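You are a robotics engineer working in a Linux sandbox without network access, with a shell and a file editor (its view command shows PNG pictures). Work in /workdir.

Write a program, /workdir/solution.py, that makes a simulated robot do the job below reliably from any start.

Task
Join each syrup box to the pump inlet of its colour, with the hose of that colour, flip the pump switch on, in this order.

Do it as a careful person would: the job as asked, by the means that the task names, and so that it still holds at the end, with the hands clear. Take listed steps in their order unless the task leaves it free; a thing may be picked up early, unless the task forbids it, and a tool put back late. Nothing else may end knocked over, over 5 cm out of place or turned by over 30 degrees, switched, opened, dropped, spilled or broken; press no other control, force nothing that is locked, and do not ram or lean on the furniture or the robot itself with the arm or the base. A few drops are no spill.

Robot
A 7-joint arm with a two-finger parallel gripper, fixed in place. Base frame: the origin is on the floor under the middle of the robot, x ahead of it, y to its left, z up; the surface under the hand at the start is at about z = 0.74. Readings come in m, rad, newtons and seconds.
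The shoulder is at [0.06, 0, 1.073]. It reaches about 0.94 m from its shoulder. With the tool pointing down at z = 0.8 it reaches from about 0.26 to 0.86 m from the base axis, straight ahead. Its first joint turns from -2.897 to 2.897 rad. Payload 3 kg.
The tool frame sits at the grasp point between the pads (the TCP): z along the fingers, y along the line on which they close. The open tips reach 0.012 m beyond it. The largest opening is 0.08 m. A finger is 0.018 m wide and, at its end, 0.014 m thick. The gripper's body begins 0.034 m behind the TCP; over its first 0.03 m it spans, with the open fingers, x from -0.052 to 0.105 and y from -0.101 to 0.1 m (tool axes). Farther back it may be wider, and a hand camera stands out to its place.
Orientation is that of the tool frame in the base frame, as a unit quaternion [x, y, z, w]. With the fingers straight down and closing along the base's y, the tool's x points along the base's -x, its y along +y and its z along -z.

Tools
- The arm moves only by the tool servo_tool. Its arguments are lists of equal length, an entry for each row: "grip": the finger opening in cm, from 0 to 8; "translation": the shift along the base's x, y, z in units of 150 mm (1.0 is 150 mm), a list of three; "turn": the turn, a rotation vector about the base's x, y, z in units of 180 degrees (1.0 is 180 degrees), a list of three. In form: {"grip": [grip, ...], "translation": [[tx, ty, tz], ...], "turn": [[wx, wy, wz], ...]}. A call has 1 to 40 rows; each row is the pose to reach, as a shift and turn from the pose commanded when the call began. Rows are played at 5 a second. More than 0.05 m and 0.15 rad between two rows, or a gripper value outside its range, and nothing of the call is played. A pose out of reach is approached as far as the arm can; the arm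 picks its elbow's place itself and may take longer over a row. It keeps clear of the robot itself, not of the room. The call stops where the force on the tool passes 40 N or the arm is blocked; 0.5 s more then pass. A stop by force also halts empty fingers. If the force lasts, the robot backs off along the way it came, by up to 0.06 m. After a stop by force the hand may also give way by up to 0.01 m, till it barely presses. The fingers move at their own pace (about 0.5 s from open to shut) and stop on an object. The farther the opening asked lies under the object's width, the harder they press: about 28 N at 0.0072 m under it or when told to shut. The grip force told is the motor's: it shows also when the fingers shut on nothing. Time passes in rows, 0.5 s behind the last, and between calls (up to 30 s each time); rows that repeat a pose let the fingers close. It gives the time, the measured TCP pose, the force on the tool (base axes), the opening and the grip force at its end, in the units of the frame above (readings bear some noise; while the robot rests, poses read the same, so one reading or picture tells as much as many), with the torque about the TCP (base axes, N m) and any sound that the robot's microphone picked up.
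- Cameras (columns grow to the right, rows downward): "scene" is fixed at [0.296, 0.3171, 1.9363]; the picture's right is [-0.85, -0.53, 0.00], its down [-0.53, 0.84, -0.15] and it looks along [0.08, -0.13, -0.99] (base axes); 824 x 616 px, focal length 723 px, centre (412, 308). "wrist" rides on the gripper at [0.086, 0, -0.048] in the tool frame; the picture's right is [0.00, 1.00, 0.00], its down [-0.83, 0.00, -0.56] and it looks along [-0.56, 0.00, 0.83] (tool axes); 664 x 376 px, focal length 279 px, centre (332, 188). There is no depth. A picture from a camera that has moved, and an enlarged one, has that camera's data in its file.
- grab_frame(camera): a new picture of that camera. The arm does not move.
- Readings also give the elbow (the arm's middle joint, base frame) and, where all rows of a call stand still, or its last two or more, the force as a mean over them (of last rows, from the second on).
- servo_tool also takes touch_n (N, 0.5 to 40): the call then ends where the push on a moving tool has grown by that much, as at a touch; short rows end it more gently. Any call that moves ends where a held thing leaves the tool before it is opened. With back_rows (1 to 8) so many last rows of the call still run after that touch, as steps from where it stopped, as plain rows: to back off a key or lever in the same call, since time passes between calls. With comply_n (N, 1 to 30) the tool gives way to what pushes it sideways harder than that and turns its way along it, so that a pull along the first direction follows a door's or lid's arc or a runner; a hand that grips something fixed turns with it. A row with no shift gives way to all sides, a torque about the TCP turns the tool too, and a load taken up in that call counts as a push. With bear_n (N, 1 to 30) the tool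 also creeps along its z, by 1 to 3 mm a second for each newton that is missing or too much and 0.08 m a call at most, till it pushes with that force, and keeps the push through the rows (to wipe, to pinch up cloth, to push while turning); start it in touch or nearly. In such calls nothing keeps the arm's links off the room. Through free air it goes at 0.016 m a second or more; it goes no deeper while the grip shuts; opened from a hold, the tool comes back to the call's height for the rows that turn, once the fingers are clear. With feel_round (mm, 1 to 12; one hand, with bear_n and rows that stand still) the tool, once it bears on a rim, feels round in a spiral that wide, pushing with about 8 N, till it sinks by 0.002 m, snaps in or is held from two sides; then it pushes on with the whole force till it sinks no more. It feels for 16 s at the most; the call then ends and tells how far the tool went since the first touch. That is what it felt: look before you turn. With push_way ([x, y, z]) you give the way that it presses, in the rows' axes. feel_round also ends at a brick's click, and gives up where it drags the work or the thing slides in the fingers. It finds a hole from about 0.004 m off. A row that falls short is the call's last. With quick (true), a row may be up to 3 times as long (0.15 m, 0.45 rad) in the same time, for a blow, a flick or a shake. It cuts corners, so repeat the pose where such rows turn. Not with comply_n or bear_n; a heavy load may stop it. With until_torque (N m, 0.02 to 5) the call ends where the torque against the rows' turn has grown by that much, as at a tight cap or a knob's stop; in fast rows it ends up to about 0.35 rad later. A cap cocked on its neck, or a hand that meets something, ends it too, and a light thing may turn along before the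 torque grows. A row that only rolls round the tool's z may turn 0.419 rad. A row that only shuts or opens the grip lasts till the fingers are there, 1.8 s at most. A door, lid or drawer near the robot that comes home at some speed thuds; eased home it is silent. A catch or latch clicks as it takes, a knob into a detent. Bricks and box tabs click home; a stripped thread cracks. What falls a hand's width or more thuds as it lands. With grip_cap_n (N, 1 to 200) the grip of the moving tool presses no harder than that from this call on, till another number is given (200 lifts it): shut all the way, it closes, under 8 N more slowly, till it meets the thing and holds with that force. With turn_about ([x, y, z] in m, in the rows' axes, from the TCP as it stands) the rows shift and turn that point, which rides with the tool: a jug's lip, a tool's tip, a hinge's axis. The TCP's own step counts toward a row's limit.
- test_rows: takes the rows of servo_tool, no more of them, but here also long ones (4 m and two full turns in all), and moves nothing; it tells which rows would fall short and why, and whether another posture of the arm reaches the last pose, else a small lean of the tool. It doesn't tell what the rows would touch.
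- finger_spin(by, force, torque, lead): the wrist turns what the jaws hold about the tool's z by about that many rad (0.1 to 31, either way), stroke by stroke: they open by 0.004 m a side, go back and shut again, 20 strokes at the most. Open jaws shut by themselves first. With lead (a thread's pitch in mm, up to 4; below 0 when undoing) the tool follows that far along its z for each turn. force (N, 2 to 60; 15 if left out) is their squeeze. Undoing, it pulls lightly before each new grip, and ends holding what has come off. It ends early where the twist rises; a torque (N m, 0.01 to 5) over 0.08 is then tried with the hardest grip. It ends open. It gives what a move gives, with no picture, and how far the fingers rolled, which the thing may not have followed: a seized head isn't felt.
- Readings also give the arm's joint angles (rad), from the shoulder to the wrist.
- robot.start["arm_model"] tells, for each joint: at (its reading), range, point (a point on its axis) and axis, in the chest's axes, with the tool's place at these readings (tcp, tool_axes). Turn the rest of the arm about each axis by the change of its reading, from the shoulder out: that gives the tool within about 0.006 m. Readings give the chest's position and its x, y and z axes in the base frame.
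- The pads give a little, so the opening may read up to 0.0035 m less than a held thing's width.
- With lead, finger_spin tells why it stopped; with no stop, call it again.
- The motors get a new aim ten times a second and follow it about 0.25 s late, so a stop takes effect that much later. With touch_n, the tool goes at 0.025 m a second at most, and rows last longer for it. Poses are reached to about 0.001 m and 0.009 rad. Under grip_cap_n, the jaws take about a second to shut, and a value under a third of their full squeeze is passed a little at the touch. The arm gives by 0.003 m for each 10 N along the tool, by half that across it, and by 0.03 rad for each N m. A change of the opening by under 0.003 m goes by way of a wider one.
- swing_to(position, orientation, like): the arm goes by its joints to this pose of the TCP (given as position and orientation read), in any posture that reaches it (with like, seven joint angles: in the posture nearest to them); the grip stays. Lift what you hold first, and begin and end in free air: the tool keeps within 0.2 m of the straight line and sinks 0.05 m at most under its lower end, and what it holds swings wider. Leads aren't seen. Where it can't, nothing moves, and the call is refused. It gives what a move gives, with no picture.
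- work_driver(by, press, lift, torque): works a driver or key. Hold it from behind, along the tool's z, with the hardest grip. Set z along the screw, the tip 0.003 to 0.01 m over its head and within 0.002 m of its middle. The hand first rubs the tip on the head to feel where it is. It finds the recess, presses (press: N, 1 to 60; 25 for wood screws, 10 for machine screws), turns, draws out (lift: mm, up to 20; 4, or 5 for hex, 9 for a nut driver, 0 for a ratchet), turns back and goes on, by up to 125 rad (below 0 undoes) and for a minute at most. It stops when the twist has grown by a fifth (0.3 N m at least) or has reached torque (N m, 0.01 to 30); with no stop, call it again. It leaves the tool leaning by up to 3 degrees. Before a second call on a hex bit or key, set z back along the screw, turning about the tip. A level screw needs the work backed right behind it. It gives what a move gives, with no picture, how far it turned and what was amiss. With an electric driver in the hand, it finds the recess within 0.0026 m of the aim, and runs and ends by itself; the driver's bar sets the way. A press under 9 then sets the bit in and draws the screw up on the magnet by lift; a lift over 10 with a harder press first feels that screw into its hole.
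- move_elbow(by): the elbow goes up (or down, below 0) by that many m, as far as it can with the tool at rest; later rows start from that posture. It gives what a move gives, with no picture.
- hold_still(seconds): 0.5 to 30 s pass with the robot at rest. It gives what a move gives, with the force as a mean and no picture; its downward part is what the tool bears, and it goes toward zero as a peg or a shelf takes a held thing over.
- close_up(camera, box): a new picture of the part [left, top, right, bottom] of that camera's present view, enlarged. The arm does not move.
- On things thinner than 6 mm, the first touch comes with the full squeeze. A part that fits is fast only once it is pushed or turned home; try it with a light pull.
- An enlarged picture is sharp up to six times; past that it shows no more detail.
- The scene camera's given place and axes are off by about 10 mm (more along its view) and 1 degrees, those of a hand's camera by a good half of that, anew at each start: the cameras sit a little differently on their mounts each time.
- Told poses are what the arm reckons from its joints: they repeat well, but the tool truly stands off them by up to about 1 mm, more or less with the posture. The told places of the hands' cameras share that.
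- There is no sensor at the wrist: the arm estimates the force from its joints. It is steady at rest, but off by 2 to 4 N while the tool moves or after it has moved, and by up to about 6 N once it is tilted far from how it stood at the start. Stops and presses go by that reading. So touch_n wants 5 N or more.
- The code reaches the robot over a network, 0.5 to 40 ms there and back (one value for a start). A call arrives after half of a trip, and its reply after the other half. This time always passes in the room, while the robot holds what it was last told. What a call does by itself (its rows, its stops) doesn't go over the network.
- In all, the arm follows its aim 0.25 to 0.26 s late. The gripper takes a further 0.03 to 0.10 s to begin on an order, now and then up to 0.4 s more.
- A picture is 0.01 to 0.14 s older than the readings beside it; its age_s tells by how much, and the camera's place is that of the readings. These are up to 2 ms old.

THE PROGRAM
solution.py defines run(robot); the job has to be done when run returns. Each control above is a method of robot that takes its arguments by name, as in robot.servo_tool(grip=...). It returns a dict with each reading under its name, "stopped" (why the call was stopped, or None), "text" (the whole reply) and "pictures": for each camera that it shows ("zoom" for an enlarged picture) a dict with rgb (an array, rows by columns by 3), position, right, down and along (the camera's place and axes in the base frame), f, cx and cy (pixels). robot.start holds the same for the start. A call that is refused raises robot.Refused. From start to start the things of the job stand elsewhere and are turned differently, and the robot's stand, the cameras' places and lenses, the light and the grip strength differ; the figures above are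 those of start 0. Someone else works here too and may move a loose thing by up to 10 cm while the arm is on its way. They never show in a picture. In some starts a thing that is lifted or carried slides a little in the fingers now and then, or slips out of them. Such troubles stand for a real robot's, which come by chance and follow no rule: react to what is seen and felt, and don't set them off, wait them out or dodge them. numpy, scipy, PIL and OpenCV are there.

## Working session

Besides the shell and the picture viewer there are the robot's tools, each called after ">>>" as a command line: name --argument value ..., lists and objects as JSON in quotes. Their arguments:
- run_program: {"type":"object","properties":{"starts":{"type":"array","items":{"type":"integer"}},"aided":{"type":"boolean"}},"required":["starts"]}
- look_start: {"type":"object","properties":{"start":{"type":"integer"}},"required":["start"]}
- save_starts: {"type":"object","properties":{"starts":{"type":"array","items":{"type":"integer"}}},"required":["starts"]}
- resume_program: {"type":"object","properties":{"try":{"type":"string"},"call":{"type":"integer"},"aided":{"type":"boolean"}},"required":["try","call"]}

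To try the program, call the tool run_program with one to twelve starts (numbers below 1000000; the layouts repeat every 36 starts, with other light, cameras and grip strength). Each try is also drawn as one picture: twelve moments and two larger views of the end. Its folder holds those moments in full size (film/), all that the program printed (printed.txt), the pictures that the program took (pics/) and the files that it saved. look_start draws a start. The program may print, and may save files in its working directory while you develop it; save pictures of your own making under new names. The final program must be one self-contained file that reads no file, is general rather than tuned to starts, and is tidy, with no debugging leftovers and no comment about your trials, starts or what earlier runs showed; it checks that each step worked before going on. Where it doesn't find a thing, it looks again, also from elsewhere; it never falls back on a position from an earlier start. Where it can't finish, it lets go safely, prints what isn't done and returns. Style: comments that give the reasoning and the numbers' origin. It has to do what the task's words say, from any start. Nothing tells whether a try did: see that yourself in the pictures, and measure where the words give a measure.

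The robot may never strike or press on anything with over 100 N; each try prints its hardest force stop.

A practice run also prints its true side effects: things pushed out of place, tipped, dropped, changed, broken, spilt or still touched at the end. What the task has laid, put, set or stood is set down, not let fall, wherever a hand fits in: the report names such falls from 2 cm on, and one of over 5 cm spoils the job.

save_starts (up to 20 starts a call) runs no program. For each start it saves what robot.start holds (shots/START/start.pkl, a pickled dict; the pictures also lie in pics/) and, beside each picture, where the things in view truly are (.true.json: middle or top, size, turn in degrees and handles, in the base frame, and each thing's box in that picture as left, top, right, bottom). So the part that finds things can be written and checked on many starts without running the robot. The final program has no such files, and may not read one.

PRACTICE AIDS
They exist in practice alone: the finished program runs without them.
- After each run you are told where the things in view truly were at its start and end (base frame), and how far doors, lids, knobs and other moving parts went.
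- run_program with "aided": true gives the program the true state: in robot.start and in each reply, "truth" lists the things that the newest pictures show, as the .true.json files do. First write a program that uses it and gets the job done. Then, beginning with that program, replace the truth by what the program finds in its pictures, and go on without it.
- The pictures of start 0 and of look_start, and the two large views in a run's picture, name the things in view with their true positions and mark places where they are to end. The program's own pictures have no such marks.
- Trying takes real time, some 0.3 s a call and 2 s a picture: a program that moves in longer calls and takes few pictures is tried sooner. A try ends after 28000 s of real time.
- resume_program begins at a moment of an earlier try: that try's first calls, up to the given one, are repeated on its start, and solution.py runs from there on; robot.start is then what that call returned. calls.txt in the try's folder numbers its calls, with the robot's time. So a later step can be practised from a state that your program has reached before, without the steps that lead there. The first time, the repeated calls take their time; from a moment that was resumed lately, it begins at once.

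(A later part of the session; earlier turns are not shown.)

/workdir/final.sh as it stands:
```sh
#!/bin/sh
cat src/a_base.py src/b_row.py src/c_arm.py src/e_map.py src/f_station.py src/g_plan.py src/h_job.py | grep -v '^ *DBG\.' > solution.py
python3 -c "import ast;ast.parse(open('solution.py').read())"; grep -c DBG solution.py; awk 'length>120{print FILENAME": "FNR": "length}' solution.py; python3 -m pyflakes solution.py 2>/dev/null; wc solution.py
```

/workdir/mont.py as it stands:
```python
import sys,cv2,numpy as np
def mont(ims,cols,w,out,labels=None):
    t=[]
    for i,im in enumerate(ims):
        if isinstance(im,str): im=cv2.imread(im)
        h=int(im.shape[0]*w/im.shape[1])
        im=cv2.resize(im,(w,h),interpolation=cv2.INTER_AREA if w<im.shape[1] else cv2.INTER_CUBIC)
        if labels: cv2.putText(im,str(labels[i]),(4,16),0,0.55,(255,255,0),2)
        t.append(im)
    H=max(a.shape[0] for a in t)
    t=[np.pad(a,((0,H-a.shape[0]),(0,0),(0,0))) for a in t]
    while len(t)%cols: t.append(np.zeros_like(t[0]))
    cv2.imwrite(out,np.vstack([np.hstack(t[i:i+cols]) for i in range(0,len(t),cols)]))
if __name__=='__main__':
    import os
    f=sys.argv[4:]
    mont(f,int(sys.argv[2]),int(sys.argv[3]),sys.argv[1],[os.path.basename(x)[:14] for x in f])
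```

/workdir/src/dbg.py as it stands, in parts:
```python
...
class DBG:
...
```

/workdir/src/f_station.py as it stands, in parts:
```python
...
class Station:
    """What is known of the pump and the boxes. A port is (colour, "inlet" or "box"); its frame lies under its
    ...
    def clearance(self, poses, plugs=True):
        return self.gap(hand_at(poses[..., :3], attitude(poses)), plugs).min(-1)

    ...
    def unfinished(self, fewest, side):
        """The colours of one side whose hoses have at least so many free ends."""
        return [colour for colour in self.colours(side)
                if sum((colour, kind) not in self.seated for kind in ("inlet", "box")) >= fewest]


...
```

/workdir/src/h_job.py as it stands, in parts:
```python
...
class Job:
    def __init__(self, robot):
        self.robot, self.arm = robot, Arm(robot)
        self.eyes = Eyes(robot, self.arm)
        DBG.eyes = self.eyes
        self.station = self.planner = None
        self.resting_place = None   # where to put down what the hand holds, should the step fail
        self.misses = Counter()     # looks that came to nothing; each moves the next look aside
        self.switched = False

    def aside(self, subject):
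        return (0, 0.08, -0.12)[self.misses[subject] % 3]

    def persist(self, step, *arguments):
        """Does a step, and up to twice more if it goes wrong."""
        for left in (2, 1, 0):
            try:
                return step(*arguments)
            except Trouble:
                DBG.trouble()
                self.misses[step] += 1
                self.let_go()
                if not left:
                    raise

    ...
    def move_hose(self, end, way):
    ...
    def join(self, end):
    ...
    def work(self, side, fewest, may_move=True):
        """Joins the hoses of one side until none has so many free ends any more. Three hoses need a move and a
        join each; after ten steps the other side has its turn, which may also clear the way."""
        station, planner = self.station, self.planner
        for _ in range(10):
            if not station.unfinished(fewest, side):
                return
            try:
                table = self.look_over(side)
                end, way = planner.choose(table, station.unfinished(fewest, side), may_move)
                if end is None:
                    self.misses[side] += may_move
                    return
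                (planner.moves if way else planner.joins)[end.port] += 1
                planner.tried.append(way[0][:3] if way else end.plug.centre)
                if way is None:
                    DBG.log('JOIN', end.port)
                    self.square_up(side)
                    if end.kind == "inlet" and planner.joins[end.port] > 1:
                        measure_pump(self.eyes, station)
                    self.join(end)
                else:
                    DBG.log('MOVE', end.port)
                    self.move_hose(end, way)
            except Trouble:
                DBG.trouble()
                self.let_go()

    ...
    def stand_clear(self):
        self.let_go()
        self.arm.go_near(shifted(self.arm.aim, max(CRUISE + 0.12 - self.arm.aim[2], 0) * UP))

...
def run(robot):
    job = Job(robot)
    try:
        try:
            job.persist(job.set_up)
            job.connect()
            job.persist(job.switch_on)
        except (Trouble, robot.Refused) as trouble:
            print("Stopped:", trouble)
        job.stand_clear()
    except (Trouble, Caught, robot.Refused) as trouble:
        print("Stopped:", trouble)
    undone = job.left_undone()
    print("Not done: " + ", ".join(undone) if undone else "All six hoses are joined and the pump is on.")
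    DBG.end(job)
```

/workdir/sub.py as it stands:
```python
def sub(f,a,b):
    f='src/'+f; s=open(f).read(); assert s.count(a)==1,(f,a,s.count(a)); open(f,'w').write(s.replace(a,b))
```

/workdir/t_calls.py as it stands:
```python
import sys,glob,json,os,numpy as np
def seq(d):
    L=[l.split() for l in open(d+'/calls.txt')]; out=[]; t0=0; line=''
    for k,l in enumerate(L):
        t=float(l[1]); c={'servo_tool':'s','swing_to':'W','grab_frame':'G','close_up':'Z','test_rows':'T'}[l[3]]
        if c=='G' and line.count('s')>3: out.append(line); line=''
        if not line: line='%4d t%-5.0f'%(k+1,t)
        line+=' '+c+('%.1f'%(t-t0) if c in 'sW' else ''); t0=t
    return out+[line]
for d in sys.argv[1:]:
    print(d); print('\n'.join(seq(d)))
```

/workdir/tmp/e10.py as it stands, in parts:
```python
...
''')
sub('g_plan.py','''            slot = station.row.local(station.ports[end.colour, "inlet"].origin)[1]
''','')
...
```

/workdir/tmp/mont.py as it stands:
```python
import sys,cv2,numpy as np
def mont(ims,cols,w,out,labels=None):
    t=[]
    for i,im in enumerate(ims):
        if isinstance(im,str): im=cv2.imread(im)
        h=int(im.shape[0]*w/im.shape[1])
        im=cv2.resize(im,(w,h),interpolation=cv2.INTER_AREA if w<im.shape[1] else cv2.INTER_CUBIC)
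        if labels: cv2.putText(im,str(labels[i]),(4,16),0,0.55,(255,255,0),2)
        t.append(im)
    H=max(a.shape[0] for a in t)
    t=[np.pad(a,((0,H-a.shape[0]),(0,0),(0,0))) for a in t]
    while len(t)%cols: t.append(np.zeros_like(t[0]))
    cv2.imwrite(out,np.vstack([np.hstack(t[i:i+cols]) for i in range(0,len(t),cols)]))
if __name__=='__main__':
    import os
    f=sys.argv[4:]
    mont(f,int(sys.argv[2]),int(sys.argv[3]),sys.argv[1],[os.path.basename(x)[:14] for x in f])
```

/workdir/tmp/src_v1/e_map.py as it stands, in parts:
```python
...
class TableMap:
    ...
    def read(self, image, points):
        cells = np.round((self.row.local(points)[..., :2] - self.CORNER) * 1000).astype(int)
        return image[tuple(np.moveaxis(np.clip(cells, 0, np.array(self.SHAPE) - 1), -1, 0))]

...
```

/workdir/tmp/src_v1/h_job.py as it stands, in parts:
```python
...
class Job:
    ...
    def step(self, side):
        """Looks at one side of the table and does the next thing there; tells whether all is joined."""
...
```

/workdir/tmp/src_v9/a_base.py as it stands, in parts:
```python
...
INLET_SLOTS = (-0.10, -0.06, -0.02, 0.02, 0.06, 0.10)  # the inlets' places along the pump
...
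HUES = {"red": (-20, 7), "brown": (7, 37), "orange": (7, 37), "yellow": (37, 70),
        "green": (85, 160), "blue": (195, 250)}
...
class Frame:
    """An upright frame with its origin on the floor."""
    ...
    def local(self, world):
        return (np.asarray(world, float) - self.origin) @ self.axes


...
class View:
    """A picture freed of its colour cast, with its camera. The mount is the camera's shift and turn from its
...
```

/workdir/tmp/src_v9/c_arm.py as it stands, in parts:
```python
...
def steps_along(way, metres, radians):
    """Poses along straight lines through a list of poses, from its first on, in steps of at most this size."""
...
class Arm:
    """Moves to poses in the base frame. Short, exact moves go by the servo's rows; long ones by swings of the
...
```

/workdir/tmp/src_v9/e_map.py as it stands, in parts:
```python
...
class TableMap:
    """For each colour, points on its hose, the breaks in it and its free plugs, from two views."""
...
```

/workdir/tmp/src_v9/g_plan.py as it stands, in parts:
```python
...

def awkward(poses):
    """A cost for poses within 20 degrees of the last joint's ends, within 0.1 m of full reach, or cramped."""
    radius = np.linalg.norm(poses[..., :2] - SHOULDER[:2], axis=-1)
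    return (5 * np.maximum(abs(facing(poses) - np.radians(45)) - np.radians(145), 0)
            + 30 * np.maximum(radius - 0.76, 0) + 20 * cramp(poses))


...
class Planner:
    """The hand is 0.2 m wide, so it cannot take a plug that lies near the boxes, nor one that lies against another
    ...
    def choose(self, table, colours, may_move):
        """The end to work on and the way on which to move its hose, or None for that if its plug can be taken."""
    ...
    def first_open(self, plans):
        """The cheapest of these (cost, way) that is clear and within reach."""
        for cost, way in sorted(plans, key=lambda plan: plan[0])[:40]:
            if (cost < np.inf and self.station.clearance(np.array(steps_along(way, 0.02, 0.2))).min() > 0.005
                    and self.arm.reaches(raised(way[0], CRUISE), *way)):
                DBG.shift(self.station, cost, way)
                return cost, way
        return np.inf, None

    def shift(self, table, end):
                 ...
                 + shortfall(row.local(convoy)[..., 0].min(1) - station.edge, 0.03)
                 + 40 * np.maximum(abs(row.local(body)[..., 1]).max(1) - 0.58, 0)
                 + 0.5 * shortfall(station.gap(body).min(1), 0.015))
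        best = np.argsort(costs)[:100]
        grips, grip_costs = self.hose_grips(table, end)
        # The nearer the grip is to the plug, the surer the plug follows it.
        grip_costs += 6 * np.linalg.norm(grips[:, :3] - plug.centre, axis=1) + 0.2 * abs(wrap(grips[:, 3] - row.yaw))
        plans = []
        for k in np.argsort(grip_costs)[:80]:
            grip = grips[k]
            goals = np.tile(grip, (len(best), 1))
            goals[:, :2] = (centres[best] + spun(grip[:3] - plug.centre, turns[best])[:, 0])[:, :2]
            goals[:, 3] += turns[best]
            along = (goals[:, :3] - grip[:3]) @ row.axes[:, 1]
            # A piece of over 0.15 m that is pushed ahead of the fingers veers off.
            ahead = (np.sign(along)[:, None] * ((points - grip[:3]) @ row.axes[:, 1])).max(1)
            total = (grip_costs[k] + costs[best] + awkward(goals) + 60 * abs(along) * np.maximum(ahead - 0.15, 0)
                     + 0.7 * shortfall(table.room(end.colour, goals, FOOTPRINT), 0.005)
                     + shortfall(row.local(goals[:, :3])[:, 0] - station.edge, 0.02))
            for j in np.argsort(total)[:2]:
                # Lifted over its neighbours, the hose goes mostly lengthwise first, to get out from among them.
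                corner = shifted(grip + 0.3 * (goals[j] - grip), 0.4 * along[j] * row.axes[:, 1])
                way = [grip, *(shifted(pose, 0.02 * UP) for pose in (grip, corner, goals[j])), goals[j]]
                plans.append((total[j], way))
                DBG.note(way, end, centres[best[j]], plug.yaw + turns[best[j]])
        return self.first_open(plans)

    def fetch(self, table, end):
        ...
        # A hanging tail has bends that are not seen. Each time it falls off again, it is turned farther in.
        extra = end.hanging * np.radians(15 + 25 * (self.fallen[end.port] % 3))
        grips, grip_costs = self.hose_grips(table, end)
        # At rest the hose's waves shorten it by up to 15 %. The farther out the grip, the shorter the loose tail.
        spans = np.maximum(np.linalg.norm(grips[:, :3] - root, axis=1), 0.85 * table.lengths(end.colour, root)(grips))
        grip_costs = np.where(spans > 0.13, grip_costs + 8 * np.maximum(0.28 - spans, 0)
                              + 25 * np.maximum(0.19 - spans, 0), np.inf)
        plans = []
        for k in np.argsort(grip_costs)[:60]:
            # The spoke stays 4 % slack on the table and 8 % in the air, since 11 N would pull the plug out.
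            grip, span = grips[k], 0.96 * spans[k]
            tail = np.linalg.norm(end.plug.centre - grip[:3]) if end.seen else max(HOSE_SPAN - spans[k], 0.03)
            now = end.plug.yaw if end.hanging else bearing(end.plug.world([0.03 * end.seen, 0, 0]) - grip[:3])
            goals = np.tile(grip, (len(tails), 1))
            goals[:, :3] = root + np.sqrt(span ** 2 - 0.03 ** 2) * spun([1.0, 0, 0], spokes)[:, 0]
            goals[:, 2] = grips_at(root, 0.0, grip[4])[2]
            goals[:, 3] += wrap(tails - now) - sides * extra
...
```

```bash
cd /workdir && cp -r src tmp/src_v10 && python3 - <<'E'
from sub import sub
sub('g_plan.py','''def awkward(poses):''','''def cheapest(costs, count):
    """The indices of the lowest costs, without those that rule a choice out."""
    order = np.argsort(costs)[:count]
    return order[np.isfinite(costs[order])]


def awkward(poses):''')
sub('g_plan.py','''        for k in np.argsort(grip_costs)[:80]:''','''        for k in cheapest(grip_costs, 80):''')
sub('g_plan.py','''        for k in np.argsort(grip_costs)[:60]:''','''        for k in cheapest(grip_costs, 60):''')
sub('g_plan.py','''            for j in np.argsort(total)[:2]:
                # Lifted''','''            for j in cheapest(total, 2):
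                # Lifted''')
sub('g_plan.py','''            for j in np.argsort(total)[:2]:
                arch''','''            for j in cheapest(total, 2):
                arch''')
sub('g_plan.py','''            if (cost < np.inf and self.station.clearance(np.array(steps_along(way, 0.02, 0.2))).min() > 0.005''','''            if (self.station.clearance(np.array(steps_along(way, 0.02, 0.2))).min() > 0.005''')
E
cat > lib.py <<'E'
import pickle,json,glob,time,sys,os
from mont import mont
exec(''.join(open(f).read() for f in sorted(glob.glob('/workdir/src/[a-z]_*.py'))+['/workdir/src/dbg.py']))
np.set_printoptions(precision=3,suppress=True,linewidth=220)
DBG.log=staticmethod(print)
def load_map(f):
    pics,white,mount,row,edge,ports,seated=pickle.load(open(f,'rb'))
    st=Station(Frame(*row)); st.edge=edge; st.ports={k:Frame(*v) for k,v in ports.items()}; st.seated=seated
    st.slots={c:min(INLET_SLOTS,key=lambda s:abs(s-st.row.local(st.ports[c,'inlet'].origin)[1])) for c in HUES}
    return [View(P,white,mount) for P in pics],st
def load_pic(f,white=None,mount=None):
    P=json.load(open(f.replace('.png','.json'))); P['rgb']=cv2.imread(f)[...,::-1].copy()
    return View(P,white,mount)
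E
python3 t_plan.py runs/043_start89/d019_map.pkl runs/043_start89/d009_map.pkl; python3 -c "
import cv2
a=cv2.imread('runs/043_start89/m019.png'); b=cv2.imread('tmp/x.png')
import numpy as np
cv2.imwrite('tmp/y.png',a)
"
```

```text
runs/043_start89/d019_map.pkl
burden ('orange', 'box') 0.0
burden ('yellow', 'box') 0.73
burden ('green', 'box') 0.0
fetch? ('green', 'box') GUESS cost 8.1 plug [-345.  -79.] 176 to [-136. -362.] -80 grip [-244.  -79.] 37 0 z13 to [-153. -262.] 156
fetch? ('orange', 'box') GUESS cost 4.9 plug [-321. -143.] -156 to [-153. -287.] -95 grip [-221.  -66.] 62 0 z13 to [-143. -167.] 138
  -> ('orange', 'box') True 1.4s
runs/043_start89/d009_map.pkl
pick? ('orange', 'box') [ -84. -450.  749.] yaw -94 facing -57  clear -0.034 beside 0.002 0
pick? ('orange', 'inlet') [ -30. -100.  749.] yaw 83 facing 84  clear -0.040 beside 0.040 0
pick? ('yellow', 'box') [-121. -442.  749.] yaw -90 facing -52  clear 0.005 beside 0.005 0
pick? ('yellow', 'inlet') [-120.  -88.  749.] yaw 91 facing 90  clear 0.018 beside 0.002 0
pick? ('green', 'box') [-184. -462.  750.] yaw -94 facing -50  clear 0.060 beside 0.029 0
pick? ('green', 'inlet') [-155. -110.  751.] yaw 90 facing 93  clear 0.054 beside 0.001 0
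shift? ('green', 'inlet') seen cost 2.2 plug [-155. -110.] 90 to [-181. -110.] 100 grip [-162. -140.] 79 0 z13 to [-182. -140.] 89
shift? ('yellow', 'inlet') seen cost 3.1 plug [-120.  -88.] 91 to [-141.  -28.] 91 grip [-123. -136.] -78 0 z13 to [-144.  -76.] -78
shift? ('orange', 'inlet') seen cost 4.8 plug [ -30. -100.] 83 to [-141.  -20.] 83 grip [ -70. -242.] 4 0 z13 to [-181. -162.] 4
  -> ('green', 'inlet') True 2.8s
```

View /workdir/tmp/y.png

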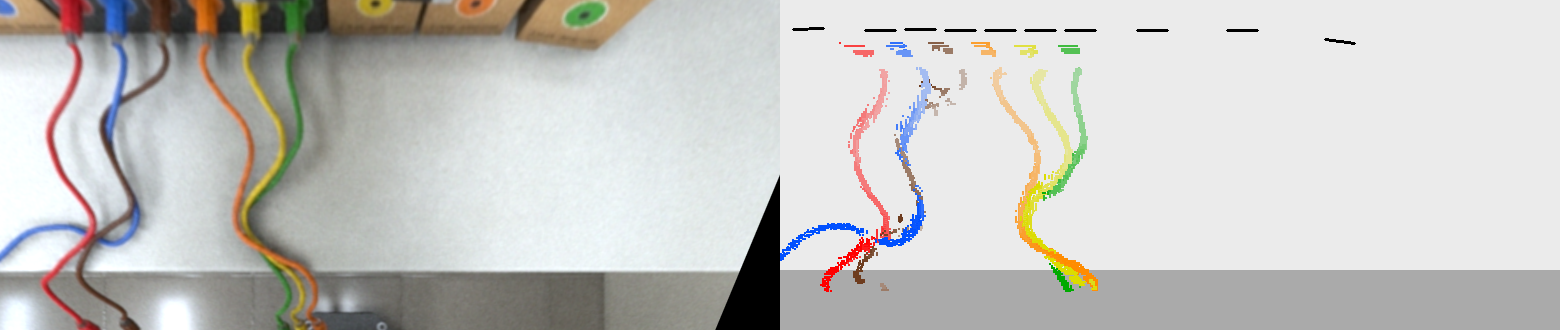

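```bash
cd /workdir && python3 - <<'E'
from sub import sub
sub('h_job.py','''        self.switched = False

    def aside''','''        self.switched = False
        # A picture that shows too little can leave a fit without numbers; that is a failed step like any other.
        self.failures = (Trouble, robot.Refused, ValueError, IndexError)

    def aside''')
sub('h_job.py','''                return step(*arguments)
            except Trouble:''','''                return step(*arguments)
            except self.failures:''')
sub('h_job.py','''                    self.move_hose(end, way)
            except Trouble:''','''                    self.move_hose(end, way)
            except self.failures:''')
sub('h_job.py','''        except (Trouble, robot.Refused) as trouble:
            print("Stopped:", trouble)
        job.stand_clear()
    except (Trouble, Caught, robot.Refused) as trouble:''','''        except job.failures as trouble:
            print("Stopped:", trouble)
        job.stand_clear()
    except (*job.failures, Caught) as trouble:''')
E
sed -n 260,280p src/f_station.py >/dev/null; sed -n 55,80p src/f_station.py; ./final.sh; cp solution.py tmp/final_v11.py; ls runs/043_start8*/d*_map.pkl runs/043_start10*/d*_map.pkl | wc -l
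```

```text
class Eyes:
    """The hand camera, with its white and its true place on the mount once they are measured."""

    def __init__(self, robot, arm):
        self.robot, self.arm = robot, arm
        self.white, self.mount = None, np.zeros(6)
        self.lens = View(robot.start["pictures"]["wrist"])
        start = arm.pose
        self.lens_origin = (self.lens.told_origin - start[:3]) @ attitude(start)
        self.lens_axes = attitude(start).T @ self.lens.told_axes

    def look(self):
        return View(self.robot.grab_frame(camera="wrist")["pictures"]["wrist"], self.white, self.mount)

    def look_at(self, points, margin):
        """A view of the points and this margin round them, enlarged up to five times; six is the sharp limit."""
        pose, lens = self.arm.pose, self.lens
        lens.told_origin = pose[:3] + attitude(pose) @ self.lens_origin
        lens.told_axes = attitude(pose) @ self.lens_axes
        lens.remount(self.mount)
        pixels = lens.project(np.atleast_2d(points))
        spare = margin * lens.f / np.linalg.norm(np.atleast_2d(points).mean(0) - lens.origin)
        size = lens.size * np.clip(((np.ptp(pixels, axis=0) + 2 * spare) / lens.size).max(), 0.2, 1)
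        corner = np.clip((pixels.max(0) + pixels.min(0) - size) / 2, 0, lens.size - size)
        reply = self.robot.close_up(camera="wrist", box=[int(x) for x in (*corner, *(corner + size))])
        return View(reply["pictures"]["zoom"], self.white, self.mount)
0
  1804  12466 100112 solution.py
134
```

```bash
cd /workdir && nproc && cat > t_all.py <<'E'
from lib import *
import re,traceback
DBG.log=staticmethod(lambda *a:None); DBG.shift=lambda *a:None
bad=0
for f in sys.argv[1:]:
    class R: start=pickle.load(open('shots/%d/start.pkl'%(int(re.search(r'start(\d+)',f).group(1))%36),'rb'))
    arm=Arm(R)
    try:
        views,st=load_map(f); T=TableMap(views,st); P=Planner(arm,st)
        side=np.sign(np.mean([st.row.local(w.origin)[1] for w in views]))
        cs=st.unfinished(2,side) or st.unfinished(1,side)
        e,way=P.choose(T,cs,True)
        if cs and e is None: print(f,'no plan',cs)
    except Exception:
        print(f); traceback.print_exc()
print('ok',len(sys.argv)-1)
E
time (ls runs/043_start*/d*_map.pkl | awk 'NR%3==0' | xargs -n 20 -P 4 python3 t_all.py)
```

```text
2
ok 12
ok 20
ok 20
real	0m30.928s
user	0m55.815s
sys	0m1.568s
```

>>> run_program --starts '[89,112,114,117,120,125]'

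```text
start 89: the program ran to its end; ended at 1091 s after 695 calls; force stops 0; side effects: none; picture: runs/044_start89/film.png
truly, at the start (base frame, m): brown hose middle [0.474, -0.056, 0.744]; brown hose plug middle [0.612, 0.056, 0.748], turned -50.0 degrees; brown hose plug middle [0.34, -0.173, 0.748], turned 130.0 degrees; orange hose middle [0.276, -0.453, 0.744]; orange hose plug middle [0.422, -0.35, 0.748], turned -54.0 degrees; orange hose plug middle [0.135, -0.561, 0.748], turned 126.0 degrees; red hose middle [0.662, -0.041, 0.744]; red hose plug middle [0.827, 0.029, 0.748], turned -63.0 degrees; red hose plug middle [0.51, -0.134, 0.748], turned 117.0 degrees; green hose middle [0.189, -0.38, 0.744]; green hose plug middle [0.327, -0.268, 0.748], turned -50.0 degrees; green hose plug middle [0.055, -0.498, 0.748], turned 130.0 degrees; blue hose middle [0.586, -0.147, 0.744]; blue hose plug middle [0.726, -0.037, 0.748], turned -51.0 degrees; blue hose plug middle [0.451, -0.264, 0.748], turned 130.0 degrees; yellow hose middle [0.239, -0.401, 0.744]
truly, at the end (base frame, m): brown hose middle [0.546, -0.132, 0.783]; brown hose plug middle [0.689, -0.107, 0.785], turned -134.0 degrees; brown hose plug middle [0.518, -0.277, 0.785], turned -137.0 degrees; orange hose middle [0.346, -0.328, 0.778]; orange hose plug middle [0.489, -0.306, 0.785], turned -134.0 degrees; orange hose plug middle [0.322, -0.473, 0.784], turned -136.0 degrees; red hose middle [0.609, -0.093, 0.763]; red hose plug middle [0.752, -0.043, 0.785], turned -132.0 degrees; red hose plug middle [0.575, -0.221, 0.785], turned -134.0 degrees; green hose middle [0.35, -0.359, 0.756]; green hose plug middle [0.433, -0.363, 0.785], turned -135.0 degrees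; green hose plug middle [0.283, -0.502, 0.748], turned -20.0 degrees; blue hose middle [0.552, -0.124, 0.769]; blue hose plug middle [0.626, -0.169, 0.785], turned -138.0 degrees; blue hose plug middle [0.546, -0.249, 0.785], turned -136.0 degrees; yellow hose middle [0.347, -0.303, 0.779]
Stopped: not all plugs could be joined
Not done: the green hose at its box, the pump switch

start 112: the program ran to its end; ended at 860 s after 545 calls; force stops 0; side effects: none; picture: runs/044_start112/film.png
truly, at the start (base frame, m): brown hose middle [0.26, 0.411, 0.752]; brown hose plug middle [0.15, 0.551, 0.748], turned 39.0 degrees; brown hose plug middle [0.371, 0.272, 0.748], turned -142.0 degrees; orange hose middle [0.736, 0.092, 0.744]; orange hose plug middle [0.611, 0.219, 0.748], turned 46.0 degrees; orange hose plug middle [0.866, -0.029, 0.748], turned -134.0 degrees; red hose middle [0.326, 0.356, 0.744]; red hose plug middle [0.206, 0.488, 0.748], turned 43.0 degrees; red hose plug middle [0.451, 0.229, 0.748], turned -137.0 degrees; green hose middle [0.524, 0.058, 0.744]; green hose plug middle [0.402, 0.187, 0.748], turned 44.0 degrees; green hose plug middle [0.651, -0.067, 0.748], turned -136.0 degrees; blue hose middle [0.358, 0.492, 0.744]; blue hose plug middle [0.298, 0.661, 0.748], turned 29.0 degrees; blue hose plug middle [0.475, 0.352, 0.748], turned -150.0 degrees; yellow hose middle [0.626, 0.11, 0.744]
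truly, at the end (base frame, m): brown hose middle [0.417, 0.335, 0.781]; brown hose plug middle [0.39, 0.477, 0.784], turned -44.0 degrees; brown hose plug middle [0.56, 0.306, 0.785], turned -46.0 degrees; orange hose middle [0.616, 0.132, 0.778]; orange hose plug middle [0.589, 0.277, 0.785], turned -43.0 degrees; orange hose plug middle [0.76, 0.106, 0.785], turned -46.0 degrees; red hose middle [0.359, 0.396, 0.774]; red hose plug middle [0.326, 0.541, 0.785], turned -44.0 degrees; red hose plug middle [0.504, 0.363, 0.785], turned -47.0 degrees; green hose middle [0.678, 0.076, 0.775]; green hose plug middle [0.646, 0.22, 0.785], turned -43.0 degrees; green hose plug middle [0.823, 0.042, 0.784], turned -46.0 degrees; blue hose middle [0.407, 0.317, 0.765]; blue hose plug middle [0.453, 0.413, 0.784], turned -45.0 degrees; blue hose plug middle [0.532, 0.334, 0.785], turned -46.0 degrees; yellow hose middle [0.584, 0.139, 0.764]
All six hoses are joined and the pump is on.

start 114: the program ran to its end; ended at 999 s after 654 calls; force stops 0; side effects: none; picture: runs/044_start114/film.png
truly, at the start (base frame, m): brown hose middle [0.401, 0.485, 0.744]; brown hose plug middle [0.41, 0.665, 0.748], turned 1.0 degrees; brown hose plug middle [0.42, 0.309, 0.748], turned -178.0 degrees; orange hose middle [0.499, -0.019, 0.744]; orange hose plug middle [0.514, 0.158, 0.748], turned -4.0 degrees; orange hose plug middle [0.492, -0.197, 0.748], turned 176.0 degrees; red hose middle [0.41, 0.42, 0.751]; red hose plug middle [0.422, 0.597, 0.748], turned -1.0 degrees; red hose plug middle [0.414, 0.242, 0.748], turned -180.0 degrees; green hose middle [0.392, -0.006, 0.744]; green hose plug middle [0.416, 0.171, 0.748], turned -7.0 degrees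; green hose plug middle [0.375, -0.183, 0.748], turned 173.0 degrees; blue hose middle [0.491, 0.448, 0.744]; blue hose plug middle [0.479, 0.626, 0.748], turned 5.0 degrees; blue hose plug middle [0.51, 0.271, 0.748], turned -175.0 degrees; yellow hose middle [0.446, 0.001, 0.744]
truly, at the end (base frame, m): brown hose middle [0.477, 0.344, 0.778]; brown hose plug middle [0.563, 0.462, 0.785], turned -89.0 degrees; brown hose plug middle [0.562, 0.221, 0.785], turned -92.0 degrees; orange hose middle [0.482, 0.059, 0.77]; orange hose plug middle [0.563, 0.179, 0.785], turned -88.0 degrees; orange hose plug middle [0.562, -0.061, 0.785], turned -91.0 degrees; red hose middle [0.498, 0.447, 0.779]; red hose plug middle [0.559, 0.605, 0.785], turned -74.0 degrees; red hose plug middle [0.562, 0.301, 0.785], turned -93.0 degrees; green hose middle [0.478, -0.024, 0.775]; green hose plug middle [0.563, 0.099, 0.785], turned -88.0 degrees; green hose plug middle [0.549, -0.16, 0.785], turned -102.0 degrees; blue hose middle [0.461, 0.315, 0.767]; blue hose plug middle [0.562, 0.371, 0.785], turned -89.0 degrees; blue hose plug middle [0.563, 0.26, 0.785], turned -90.0 degrees; yellow hose middle [0.461, 0.077, 0.77]
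All six hoses are joined and the pump is on.

start 117: the program ran to its end; ended at 1000 s after 612 calls; force stops 0; side effects: none; picture: runs/044_start117/film.png
truly, at the start (base frame, m): brown hose middle [0.041, 0.55, 0.744]; brown hose plug middle [-0.088, 0.673, 0.748], turned 48.0 degrees; brown hose plug middle [0.175, 0.433, 0.748], turned -132.0 degrees; orange hose middle [0.451, 0.339, 0.744]; orange hose plug middle [0.318, 0.457, 0.748], turned 49.0 degrees; orange hose plug middle [0.589, 0.226, 0.748], turned -131.0 degrees; red hose middle [0.082, 0.596, 0.744]; red hose plug middle [-0.047, 0.718, 0.748], turned 48.0 degrees; red hose plug middle [0.216, 0.479, 0.748], turned -132.0 degrees; green hose middle [0.364, 0.242, 0.744]; green hose plug middle [0.248, 0.377, 0.748], turned 42.0 degrees; green hose plug middle [0.485, 0.112, 0.748], turned -138.0 degrees; blue hose middle [0.153, 0.658, 0.744]; blue hose plug middle [0.03, 0.787, 0.748], turned 45.0 degrees; blue hose plug middle [0.281, 0.535, 0.748], turned -135.0 degrees; yellow hose middle [0.417, 0.264, 0.744]
truly, at the end (base frame, m): brown hose middle [0.168, 0.58, 0.779]; brown hose plug middle [0.143, 0.724, 0.785], turned -44.0 degrees; brown hose plug middle [0.312, 0.553, 0.785], turned -46.0 degrees; orange hose middle [0.37, 0.383, 0.775]; orange hose plug middle [0.341, 0.524, 0.785], turned -43.0 degrees; orange hose plug middle [0.512, 0.354, 0.785], turned -46.0 degrees; red hose middle [0.105, 0.637, 0.773]; red hose plug middle [0.058, 0.779, 0.785], turned -42.0 degrees; red hose plug middle [0.255, 0.61, 0.785], turned -47.0 degrees; green hose middle [0.431, 0.341, 0.766]; green hose plug middle [0.397, 0.468, 0.784], turned -46.0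 degrees; green hose plug middle [0.575, 0.29, 0.785], turned -48.0 degrees; blue hose middle [0.172, 0.549, 0.768]; blue hose plug middle [0.205, 0.66, 0.785], turned -44.0 degrees; blue hose plug middle [0.284, 0.581, 0.785], turned -46.0 degrees; yellow hose middle [0.367, 0.372, 0.773]
All six hoses are joined and the pump is on.

start 120: the program ran to its end; ended at 890 s after 579 calls; force stops 0; side effects: none; picture: runs/044_start120/film.png
truly, at the start (base frame, m): brown hose middle [0.425, 0.359, 0.744]; brown hose plug middle [0.428, 0.537, 0.748], turned 0.0 degrees; brown hose plug middle [0.429, 0.181, 0.748], turned -180.0 degrees; orange hose middle [0.587, -0.121, 0.744]; orange hose plug middle [0.585, 0.057, 0.748], turned 2.0 degrees; orange hose plug middle [0.595, -0.299, 0.748], turned -178.0 degrees; red hose middle [0.512, 0.379, 0.744]; red hose plug middle [0.51, 0.557, 0.748], turned 2.0 degrees; red hose plug middle [0.522, 0.201, 0.748], turned -178.0 degrees; green hose middle [0.443, -0.036, 0.746]; green hose plug middle [0.465, 0.141, 0.748], turned -7.0 degrees; green hose plug middle [0.43, -0.214, 0.748], turned 176.0 degrees; blue hose middle [0.56, 0.377, 0.744]; blue hose plug middle [0.557, 0.556, 0.748], turned 2.0 degrees; blue hose plug middle [0.571, 0.2, 0.748], turned -178.0 degrees; yellow hose middle [0.467, -0.1, 0.745]
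truly, at the end (base frame, m): brown hose middle [0.532, 0.292, 0.775]; brown hose plug middle [0.612, 0.411, 0.785], turned -88.0 degrees; brown hose plug middle [0.612, 0.171, 0.785], turned -92.0 degrees; orange hose middle [0.529, 0.008, 0.776]; orange hose plug middle [0.612, 0.129, 0.785], turned -88.0 degrees; orange hose plug middle [0.612, -0.112, 0.785], turned -90.0 degrees; red hose middle [0.548, 0.366, 0.766]; red hose plug middle [0.613, 0.501, 0.785], turned -87.0 degrees; red hose plug middle [0.612, 0.25, 0.785], turned -90.0 degrees; green hose middle [0.556, -0.075, 0.778]; green hose plug middle [0.612, 0.05, 0.785], turned -89.0 degrees; green hose plug middle [0.612, -0.201, 0.785], turned -93.0 degrees; blue hose middle [0.523, 0.298, 0.774]; blue hose plug middle [0.612, 0.324, 0.785], turned -94.0 degrees; blue hose plug middle [0.612, 0.21, 0.785], turned -90.0 degrees; yellow hose middle [0.509, 0.033, 0.77]
All six hoses are joined and the pump is on.

start 125: the program ran to its end; ended at 1170 s after 737 calls; force stops 0; side effects: none; picture: runs/044_start125/film.png
truly, at the start (base frame, m): brown hose middle [0.474, -0.056, 0.744]; brown hose plug middle [0.612, 0.056, 0.748], turned -50.0 degrees; brown hose plug middle [0.34, -0.173, 0.748], turned 130.0 degrees; orange hose middle [0.276, -0.453, 0.744]; orange hose plug middle [0.422, -0.35, 0.748], turned -54.0 degrees; orange hose plug middle [0.135, -0.561, 0.748], turned 126.0 degrees; red hose middle [0.662, -0.041, 0.744]; red hose plug middle [0.827, 0.029, 0.748], turned -63.0 degrees; red hose plug middle [0.51, -0.134, 0.748], turned 117.0 degrees; green hose middle [0.189, -0.38, 0.744]; green hose plug middle [0.327, -0.268, 0.748], turned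 -50.0 degrees; green hose plug middle [0.055, -0.498, 0.748], turned 130.0 degrees; blue hose middle [0.586, -0.147, 0.744]; blue hose plug middle [0.726, -0.037, 0.748], turned -51.0 degrees; blue hose plug middle [0.451, -0.264, 0.748], turned 130.0 degrees; yellow hose middle [0.239, -0.401, 0.744]
truly, at the end (base frame, m): brown hose middle [0.546, -0.132, 0.78]; brown hose plug middle [0.689, -0.107, 0.785], turned -135.0 degrees; brown hose plug middle [0.519, -0.277, 0.785], turned -136.0 degrees; orange hose middle [0.344, -0.342, 0.781]; orange hose plug middle [0.489, -0.306, 0.785], turned -132.0 degrees; orange hose plug middle [0.319, -0.477, 0.786], turned -140.0 degrees; red hose middle [0.61, -0.092, 0.765]; red hose plug middle [0.752, -0.044, 0.785], turned -133.0 degrees; red hose plug middle [0.573, -0.221, 0.785], turned -133.0 degrees; green hose middle [0.296, -0.383, 0.772]; green hose plug middle [0.433, -0.362, 0.784], turned -136.0 degrees; green hose plug middle [0.243, -0.537, 0.785], turned -145.0 degrees; blue hose middle [0.55, -0.125, 0.768]; blue hose plug middle [0.626, -0.169, 0.785], turned -138.0 degrees; blue hose plug middle [0.546, -0.248, 0.785], turned -136.0 degrees; yellow hose middle [0.348, -0.312, 0.772]
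All six hoses are joined and the pump is on.
```

View /workdir/runs/044_start89/film.png

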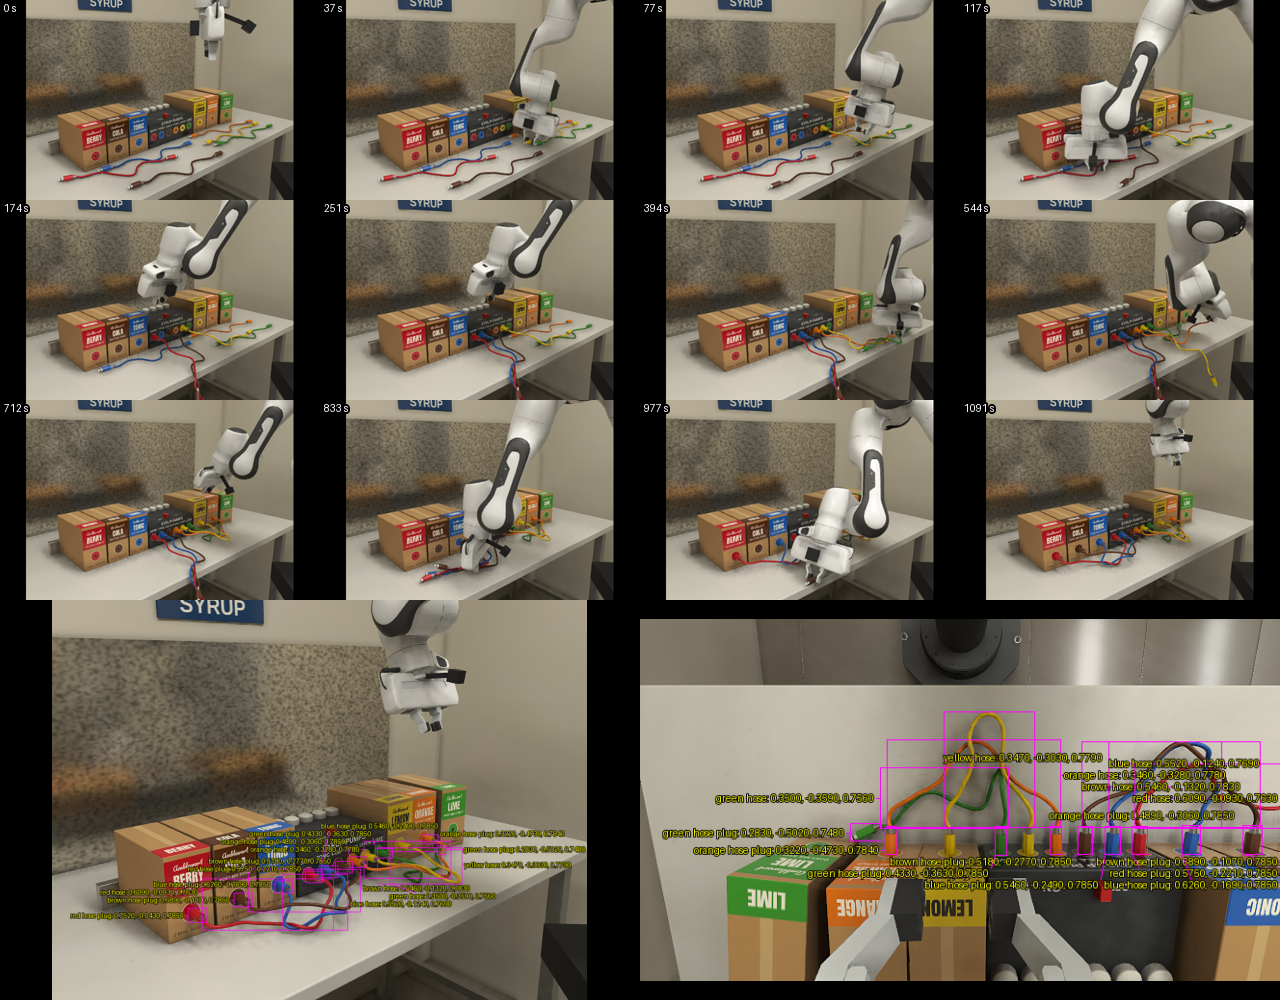

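```bash
cd /workdir; ls runs/044_start89 runs/044_start89/film; ls runs/044_start89/pics | grep png | tail -50 | tr '\n' ' '; tail -130 runs/044_start89/calls.txt | cut -c1-60 | paste - - - 
```

```text
runs/044_start89:
calls.txt
film
film.png
pics
printed.txt
solution.py

runs/044_start89/film:
00_0s.png
01_37s.png
02_77s.png
03_117s.png
04_174s.png
05_251s.png
06_394s.png
07_544s.png
08_712s.png
09_833s.png
10_977s.png
11_1091s.png
581_wrist.png 583_wrist.png 586_wrist.png 588_zoom.png 591_zoom.png 593_zoom.png 601_zoom.png 614_wrist.png 616_wrist.png 618_zoom.png 622_zoom.png 624_zoom.png 631_zoom.png 643_wrist.png 645_wrist.png 647_zoom.png 652_zoom.png 654_zoom.png 665_zoom.png 678_wrist.png 680_wrist.png 682_wrist.png 684_wrist.png 686_wrist.png 688_wrist.png 690_wrist.png 692_wrist.png 694_wrist.png 696_wrist.png 698_wrist.png 700_wrist.png 713_wrist.png 715_wrist.png 717_wrist.png 719_wrist.png 721_wrist.png 723_wrist.png 725_wrist.png 727_wrist.png 729_wrist.png 731_wrist.png 733_wrist.png 735_wrist.png 737_wrist.png 739_wrist.png 741_wrist.png 743_wrist.png 745_wrist.png 748_wrist.png 750_wrist.png 566 928.4 s swing_to	567 929.5 s servo_tool	568 929.5 s close_up
569 930.7 s servo_tool	570 930.8 s close_up	571 931.6 s servo_tool
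572 933.5 s servo_tool	573 934.5 s servo_tool	574 936.0 s servo_tool
575 937.7 s swing_to	576 939.2 s swing_to	577 939.2 s close_up
578 941.5 s servo_tool	579 943.4 s servo_tool	580 944.1 s servo_tool
581 944.9 s servo_tool	582 945.6 s servo_tool	583 946.4 s servo_tool
584 947.2 s servo_tool	585 948.2 s servo_tool	586 954.7 s servo_tool
587 958.8 s swing_to	588 960.2 s swing_to	589 960.2 s grab_frame
590 962.2 s swing_to	591 962.2 s grab_frame	592 964.2 s swing_to
593 964.2 s close_up	594 965.9 s swing_to	595 968.5 s swing_to
596 971.2 s swing_to	597 972.3 s servo_tool	598 972.3 s close_up
599 973.5 s servo_tool	600 973.5 s close_up	601 974.4 s servo_tool
602 976.3 s servo_tool	603 977.3 s servo_tool	604 978.8 s servo_tool
605 980.0 s swing_to	606 981.9 s swing_to	607 983.8 s swing_to
608 985.2 s swing_to	609 986.3 s swing_to	610 986.3 s close_up
611 988.5 s servo_tool	612 990.2 s servo_tool	613 991.0 s servo_tool
614 991.7 s servo_tool	615 992.5 s servo_tool	616 993.2 s servo_tool
617 994.0 s servo_tool	618 994.7 s servo_tool	619 995.7 s servo_tool
620 1002.1 s servo_tool	621 1004.5 s swing_to	622 1005.6 s swing_to
623 1005.6 s grab_frame	624 1007.6 s swing_to	625 1007.6 s grab_frame
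626 1010.2 s swing_to	627 1010.3 s grab_frame	628 1012.0 s swing_to
629 1012.1 s grab_frame	630 1013.2 s swing_to	631 1013.3 s grab_frame
632 1015.0 s swing_to	633 1015.1 s grab_frame	634 1017.9 s swing_to
635 1018.0 s grab_frame	636 1019.9 s swing_to	637 1020.0 s grab_frame
638 1022.7 s swing_to	639 1022.7 s grab_frame	640 1024.3 s swing_to
641 1024.4 s grab_frame	642 1025.6 s swing_to	643 1025.6 s grab_frame
644 1027.1 s swing_to	645 1027.1 s grab_frame	646 1030.3 s swing_to
647 1031.9 s servo_tool	648 1032.9 s servo_tool	649 1034.8 s servo_tool
650 1035.8 s servo_tool	651 1039.8 s servo_tool	652 1042.1 s servo_tool
653 1043.1 s servo_tool	654 1044.0 s servo_tool	655 1045.0 s servo_tool
656 1051.5 s servo_tool	657 1051.5 s grab_frame	658 1054.3 s swing_to
659 1054.3 s grab_frame	660 1055.8 s swing_to	661 1055.8 s grab_frame
662 1058.0 s swing_to	663 1058.0 s grab_frame	664 1060.0 s swing_to
665 1060.0 s grab_frame	666 1062.6 s swing_to	667 1062.7 s grab_frame
668 1064.3 s swing_to	669 1064.3 s grab_frame	670 1065.8 s swing_to
671 1065.8 s grab_frame	672 1067.5 s swing_to	673 1067.5 s grab_frame
674 1069.7 s swing_to	675 1069.8 s grab_frame	676 1071.8 s swing_to
677 1071.8 s grab_frame	678 1074.6 s swing_to	679 1074.7 s grab_frame
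680 1076.6 s swing_to	681 1076.6 s grab_frame	682 1077.9 s swing_to
683 1077.9 s grab_frame	684 1079.7 s swing_to	685 1079.7 s grab_frame
686 1082.4 s swing_to	687 1082.4 s grab_frame	688 1084.4 s swing_to
689 1084.4 s grab_frame	690 1087.0 s swing_to	691 1087.0 s grab_frame
692 1088.5 s swing_to	693 1088.5 s grab_frame	694 1089.9 s servo_tool
695 1090.7 s swing_to		
```

```bash
cd /workdir && python3 - <<'E'
import cv2,glob,re,numpy as np
from mont import mont
fs=sorted(glob.glob('runs/044_start89/pics/*_wrist.png'))
print([int(re.search(r'(\d+)_wrist',f).group(1)) for f in fs])
sel=[f for f in fs if 330<=int(re.search(r'(\d+)_wrist',f).group(1))<=540]
ims=[]
for f in sel[::1]:
    im=cv2.imread(f); cv2.putText(im,f[-13:-10],(5,30),0,1,(0,0,255),2); ims.append(im)
print(len(ims))
mont(ims[:24],4,400,'tmp/m.png')
E
python3 t_calls.py runs/044_start89 | head -40
```

```text
[0, 6, 24, 26, 57, 60, 62, 64, 94, 97, 113, 115, 117, 147, 149, 165, 167, 169, 197, 199, 214, 216, 218, 232, 234, 237, 251, 253, 255, 282, 284, 299, 301, 303, 317, 319, 321, 335, 337, 339, 367, 369, 405, 407, 422, 427, 430, 432, 446, 448, 450, 487, 489, 491, 493, 517, 519, 521, 546, 548, 550, 564, 566, 568, 581, 583, 586, 614, 616, 643, 645, 678, 680, 682, 684, 686, 688, 690, 692, 694, 696, 698, 700, 713, 715, 717, 719, 721, 723, 725, 727, 729, 731, 733, 735, 737, 739, 741, 743, 745, 748, 750]
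21
runs/044_start89
   1 t1     s1.0 W4.7 Z W1.5 G Z W2.1 Z W3.5 Z W2.2 s1.1 Z s1.4 W1.8 Z W2.8 Z W2.2 G W1.6 G W2.5 Z W3.2 s1.1 Z s1.1 Z s0.8 s1.9 s1.0 s1.5 W1.6 W1.9 Z s2.2 s1.7 s0.8 s0.7 s0.8 s0.7 s0.8 s0.7 s1.0 s6.5 W3.7
  48 t63    G W1.6 G W2.5 G W2.0 G W2.3 Z W4.9 s1.3 Z s1.8 Z s0.8 s1.9 s1.0 s1.5 W2.5 s2.1 s1.8 s0.7 s0.7 s0.8 s0.7 s0.8 s0.7 s1.0 s6.5 W4.9
  78 t108   G W2.0 G W3.1 s1.7 s0.9 s1.9 s1.0 s3.1 s1.9 s2.0 s0.9 s1.0 s0.9 s7.4
  93 t136   G W2.2 G W1.9 G W1.9 Z W4.0 s1.3 Z s1.5 Z s0.8 s2.0 s0.9 s1.7 W1.7 W1.8 s2.2 s1.7 s0.8 s0.7 s0.7 s0.8 s0.7 s0.8 s0.7 s1.3 s6.5 W4.6
 123 t179   G W2.0 G W3.2 s1.6 s1.3 s1.9 s0.9 s7.1 s3.8 s1.9 s1.0 s0.9 s1.0 s7.2
 138 t213   G W2.4 G W2.0 G W1.8 Z W4.1 s1.4 Z s1.5 Z s0.8 s1.9 s1.0 s1.5 W1.6 W1.8 s2.2 s1.9 s0.7 s0.8 s0.7 s0.8 s0.7 s0.8 s0.9 s6.4 W4.0
 167 t255   G W1.8 G W4.5 s1.7 s1.0 s1.9 s1.0 s2.5 s1.3 s2.0 s0.9 s1.0 s1.1 s7.4
 182 t283   G W3.2 G W1.8 G W3.3 s1.5 s0.9 s2.0 s0.9 s3.5 s1.5 s2.0 s0.9 s1.0 s0.9 s7.3
 199 t314   G W1.8 G W1.6 G W3.3 s1.5 s1.0 s1.9 s1.0 s2.9 s4.1 s1.9 s1.0 s0.9 s0.9 s7.4
 216 t345   G W2.0 G W1.6 G W2.7 Z W2.9 s1.1 Z s1.1 Z s0.9 s1.9 s1.0 s1.5 W2.8 Z s2.2 s1.7 s0.8 s0.7 s0.8 s0.7 s0.8 s0.7 s0.9 s6.5 W3.8
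 245 t384   G W1.7 G W2.9 s1.6 s0.9 s1.9 s1.0 s5.2 s2.5 s1.9 s1.0 s0.9 s0.9 s7.4
 260 t414   G W1.9 G W1.7 G W2.6 s1.6 s0.9 s2.0 s0.9 s3.5 s5.3 s2.0 s0.9 s1.0 s0.9 s7.4
 277 t447   G W1.7 G W1.7 G W2.4 s1.6 s0.9 s2.0 s0.9 s5.1 s3.8 s2.0 s0.9 s0.9 s1.0 s7.3
 294 t479   G W1.9 G W1.6 G W2.1 Z W2.5 s1.5 Z s1.5 Z s1.0 s1.9 s1.0 s1.5 W2.0 W1.3 W1.2 s2.2 s1.7 s0.8 s0.7 s0.7 s0.8 s0.7 s0.8 s0.9 s6.5 W4.9
 324 t521   G W1.6 G W2.7 Z W1.4 W1.1 W1.0 W1.1 W1.1 W1.1 T s3.7 s1.2 Z s1.3 Z s1.2 s1.9 s1.0 s1.5 W2.3 W1.4 T s2.1 Z s2.2 s2.0 s0.7 s0.7 s0.8 s0.7 s0.8 s0.9 s6.5 W3.0 W1.7
 361 t570   G W1.6 G W3.6 W2.1 W1.2 s1.9 s1.0 s5.1 s10.2 s1.9 s1.0 s0.9 s1.0 s7.3
 376 t609   G s0.8 s2.7 s3.2 s5.7
 381 t622   G W3.0 W1.1 G W1.7 G W3.1 W1.5 W1.1 s1.9 s1.0 s5.4 s10.3 s2.0 s0.9 s1.0 s0.9 s7.3
 399 t664   G W4.4 G W1.6 G W2.3 Z W1.4 W1.1 W1.1 W1.1 W2.9 W1.0 W1.2 W1.6 W1.2 s1.1 Z s1.1 Z s0.8 s1.9 s1.0 s1.5 W1.7 W1.8 Z s2.3 s1.9 s0.7 s0.8 s0.7 s0.8 s0.7 s0.8 s0.9 s6.5 W2.9 W0.9
 438 t716   G W1.7 G W2.4 G W1.9 G W4.2 s1.6 s0.9 s2.2 s0.7 s1.8 s0.7 s1.0 s2.0 s0.8 s1.7 s0.8 s0.9 s2.1 s0.7 s1.5 s0.7 s1.0 s0.7 s1.0 s0.9 s6.7
 467 t757   G W3.5 G W2.0 G W4.1 s1.5 s1.0 s2.0 s0.8 s1.7 s0.8 s0.9 s0.8 s2.1 s0.7 s1.8 s0.8 s0.9 s2.1 s0.7 s1.8 s0.8 s0.9 s0.8 s0.9 s0.9 s6.6
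 495 t798   G W3.2 G W1.9 G W4.1 s1.5 s1.0 s1.9 s5.5 s5.5 s8.8 s2.0 s0.9 s1.0 s0.9 s7.3
 512 t844   G W1.5 G W2.0 G W4.1 s1.6 s0.9 s1.9 s1.0 s2.3 s2.8 s2.0 s1.2 s1.0 s0.9 s7.4
 529 t874   G W2.5 G W2.0 G W2.1 Z W4.5 s1.2 Z s1.2 Z s0.8 s2.0 s0.9 s1.6 W2.3 W1.7 W1.5 Z s2.2 s1.9 s0.8 s0.7 s0.8 s0.7 s0.8 s1.2 s6.5 W1.3 W2.5 W1.5
 561 t920   G W2.0 G W2.0 Z W4.9 s1.1 Z s1.2 Z s0.8 s1.9 s1.0 s1.5 W1.7 W1.5 Z s2.3 s1.9 s0.7 s0.8 s0.7 s0.8 s0.8 s1.0 s6.5 W4.1 W1.4
 589 t960   G W2.0 G W2.0 Z W1.7 W2.6 W2.7 s1.1 Z s1.2 Z s0.9 s1.9 s1.0 s1.5 W1.2 W1.9 W1.9 W1.4 W1.1 Z s2.2 s1.7 s0.8 s0.7 s0.8 s0.7 s0.8 s0.7 s1.0 s6.4 W2.4 W1.1
 623 t1006  G W2.0 G W2.6 G W1.7 G W1.1 G W1.7 G W2.8 G W1.9 G W2.7 G W1.6 G W1.2 G W1.5 G W3.2 s1.6 s1.0 s1.9 s1.0 s4.0 s2.3 s1.0 s0.9 s1.0 s6.5
 657 t1052  G W2.8 G W1.5 G W2.2 G W2.0 G W2.6 G W1.6 G W1.5 G W1.7 G W2.2 G W2.0 G W2.8 G W1.9 G W1.3 G W1.8 G W2.7 G W2.0 G W2.6 G W1.5 G s1.4 W0.8
```

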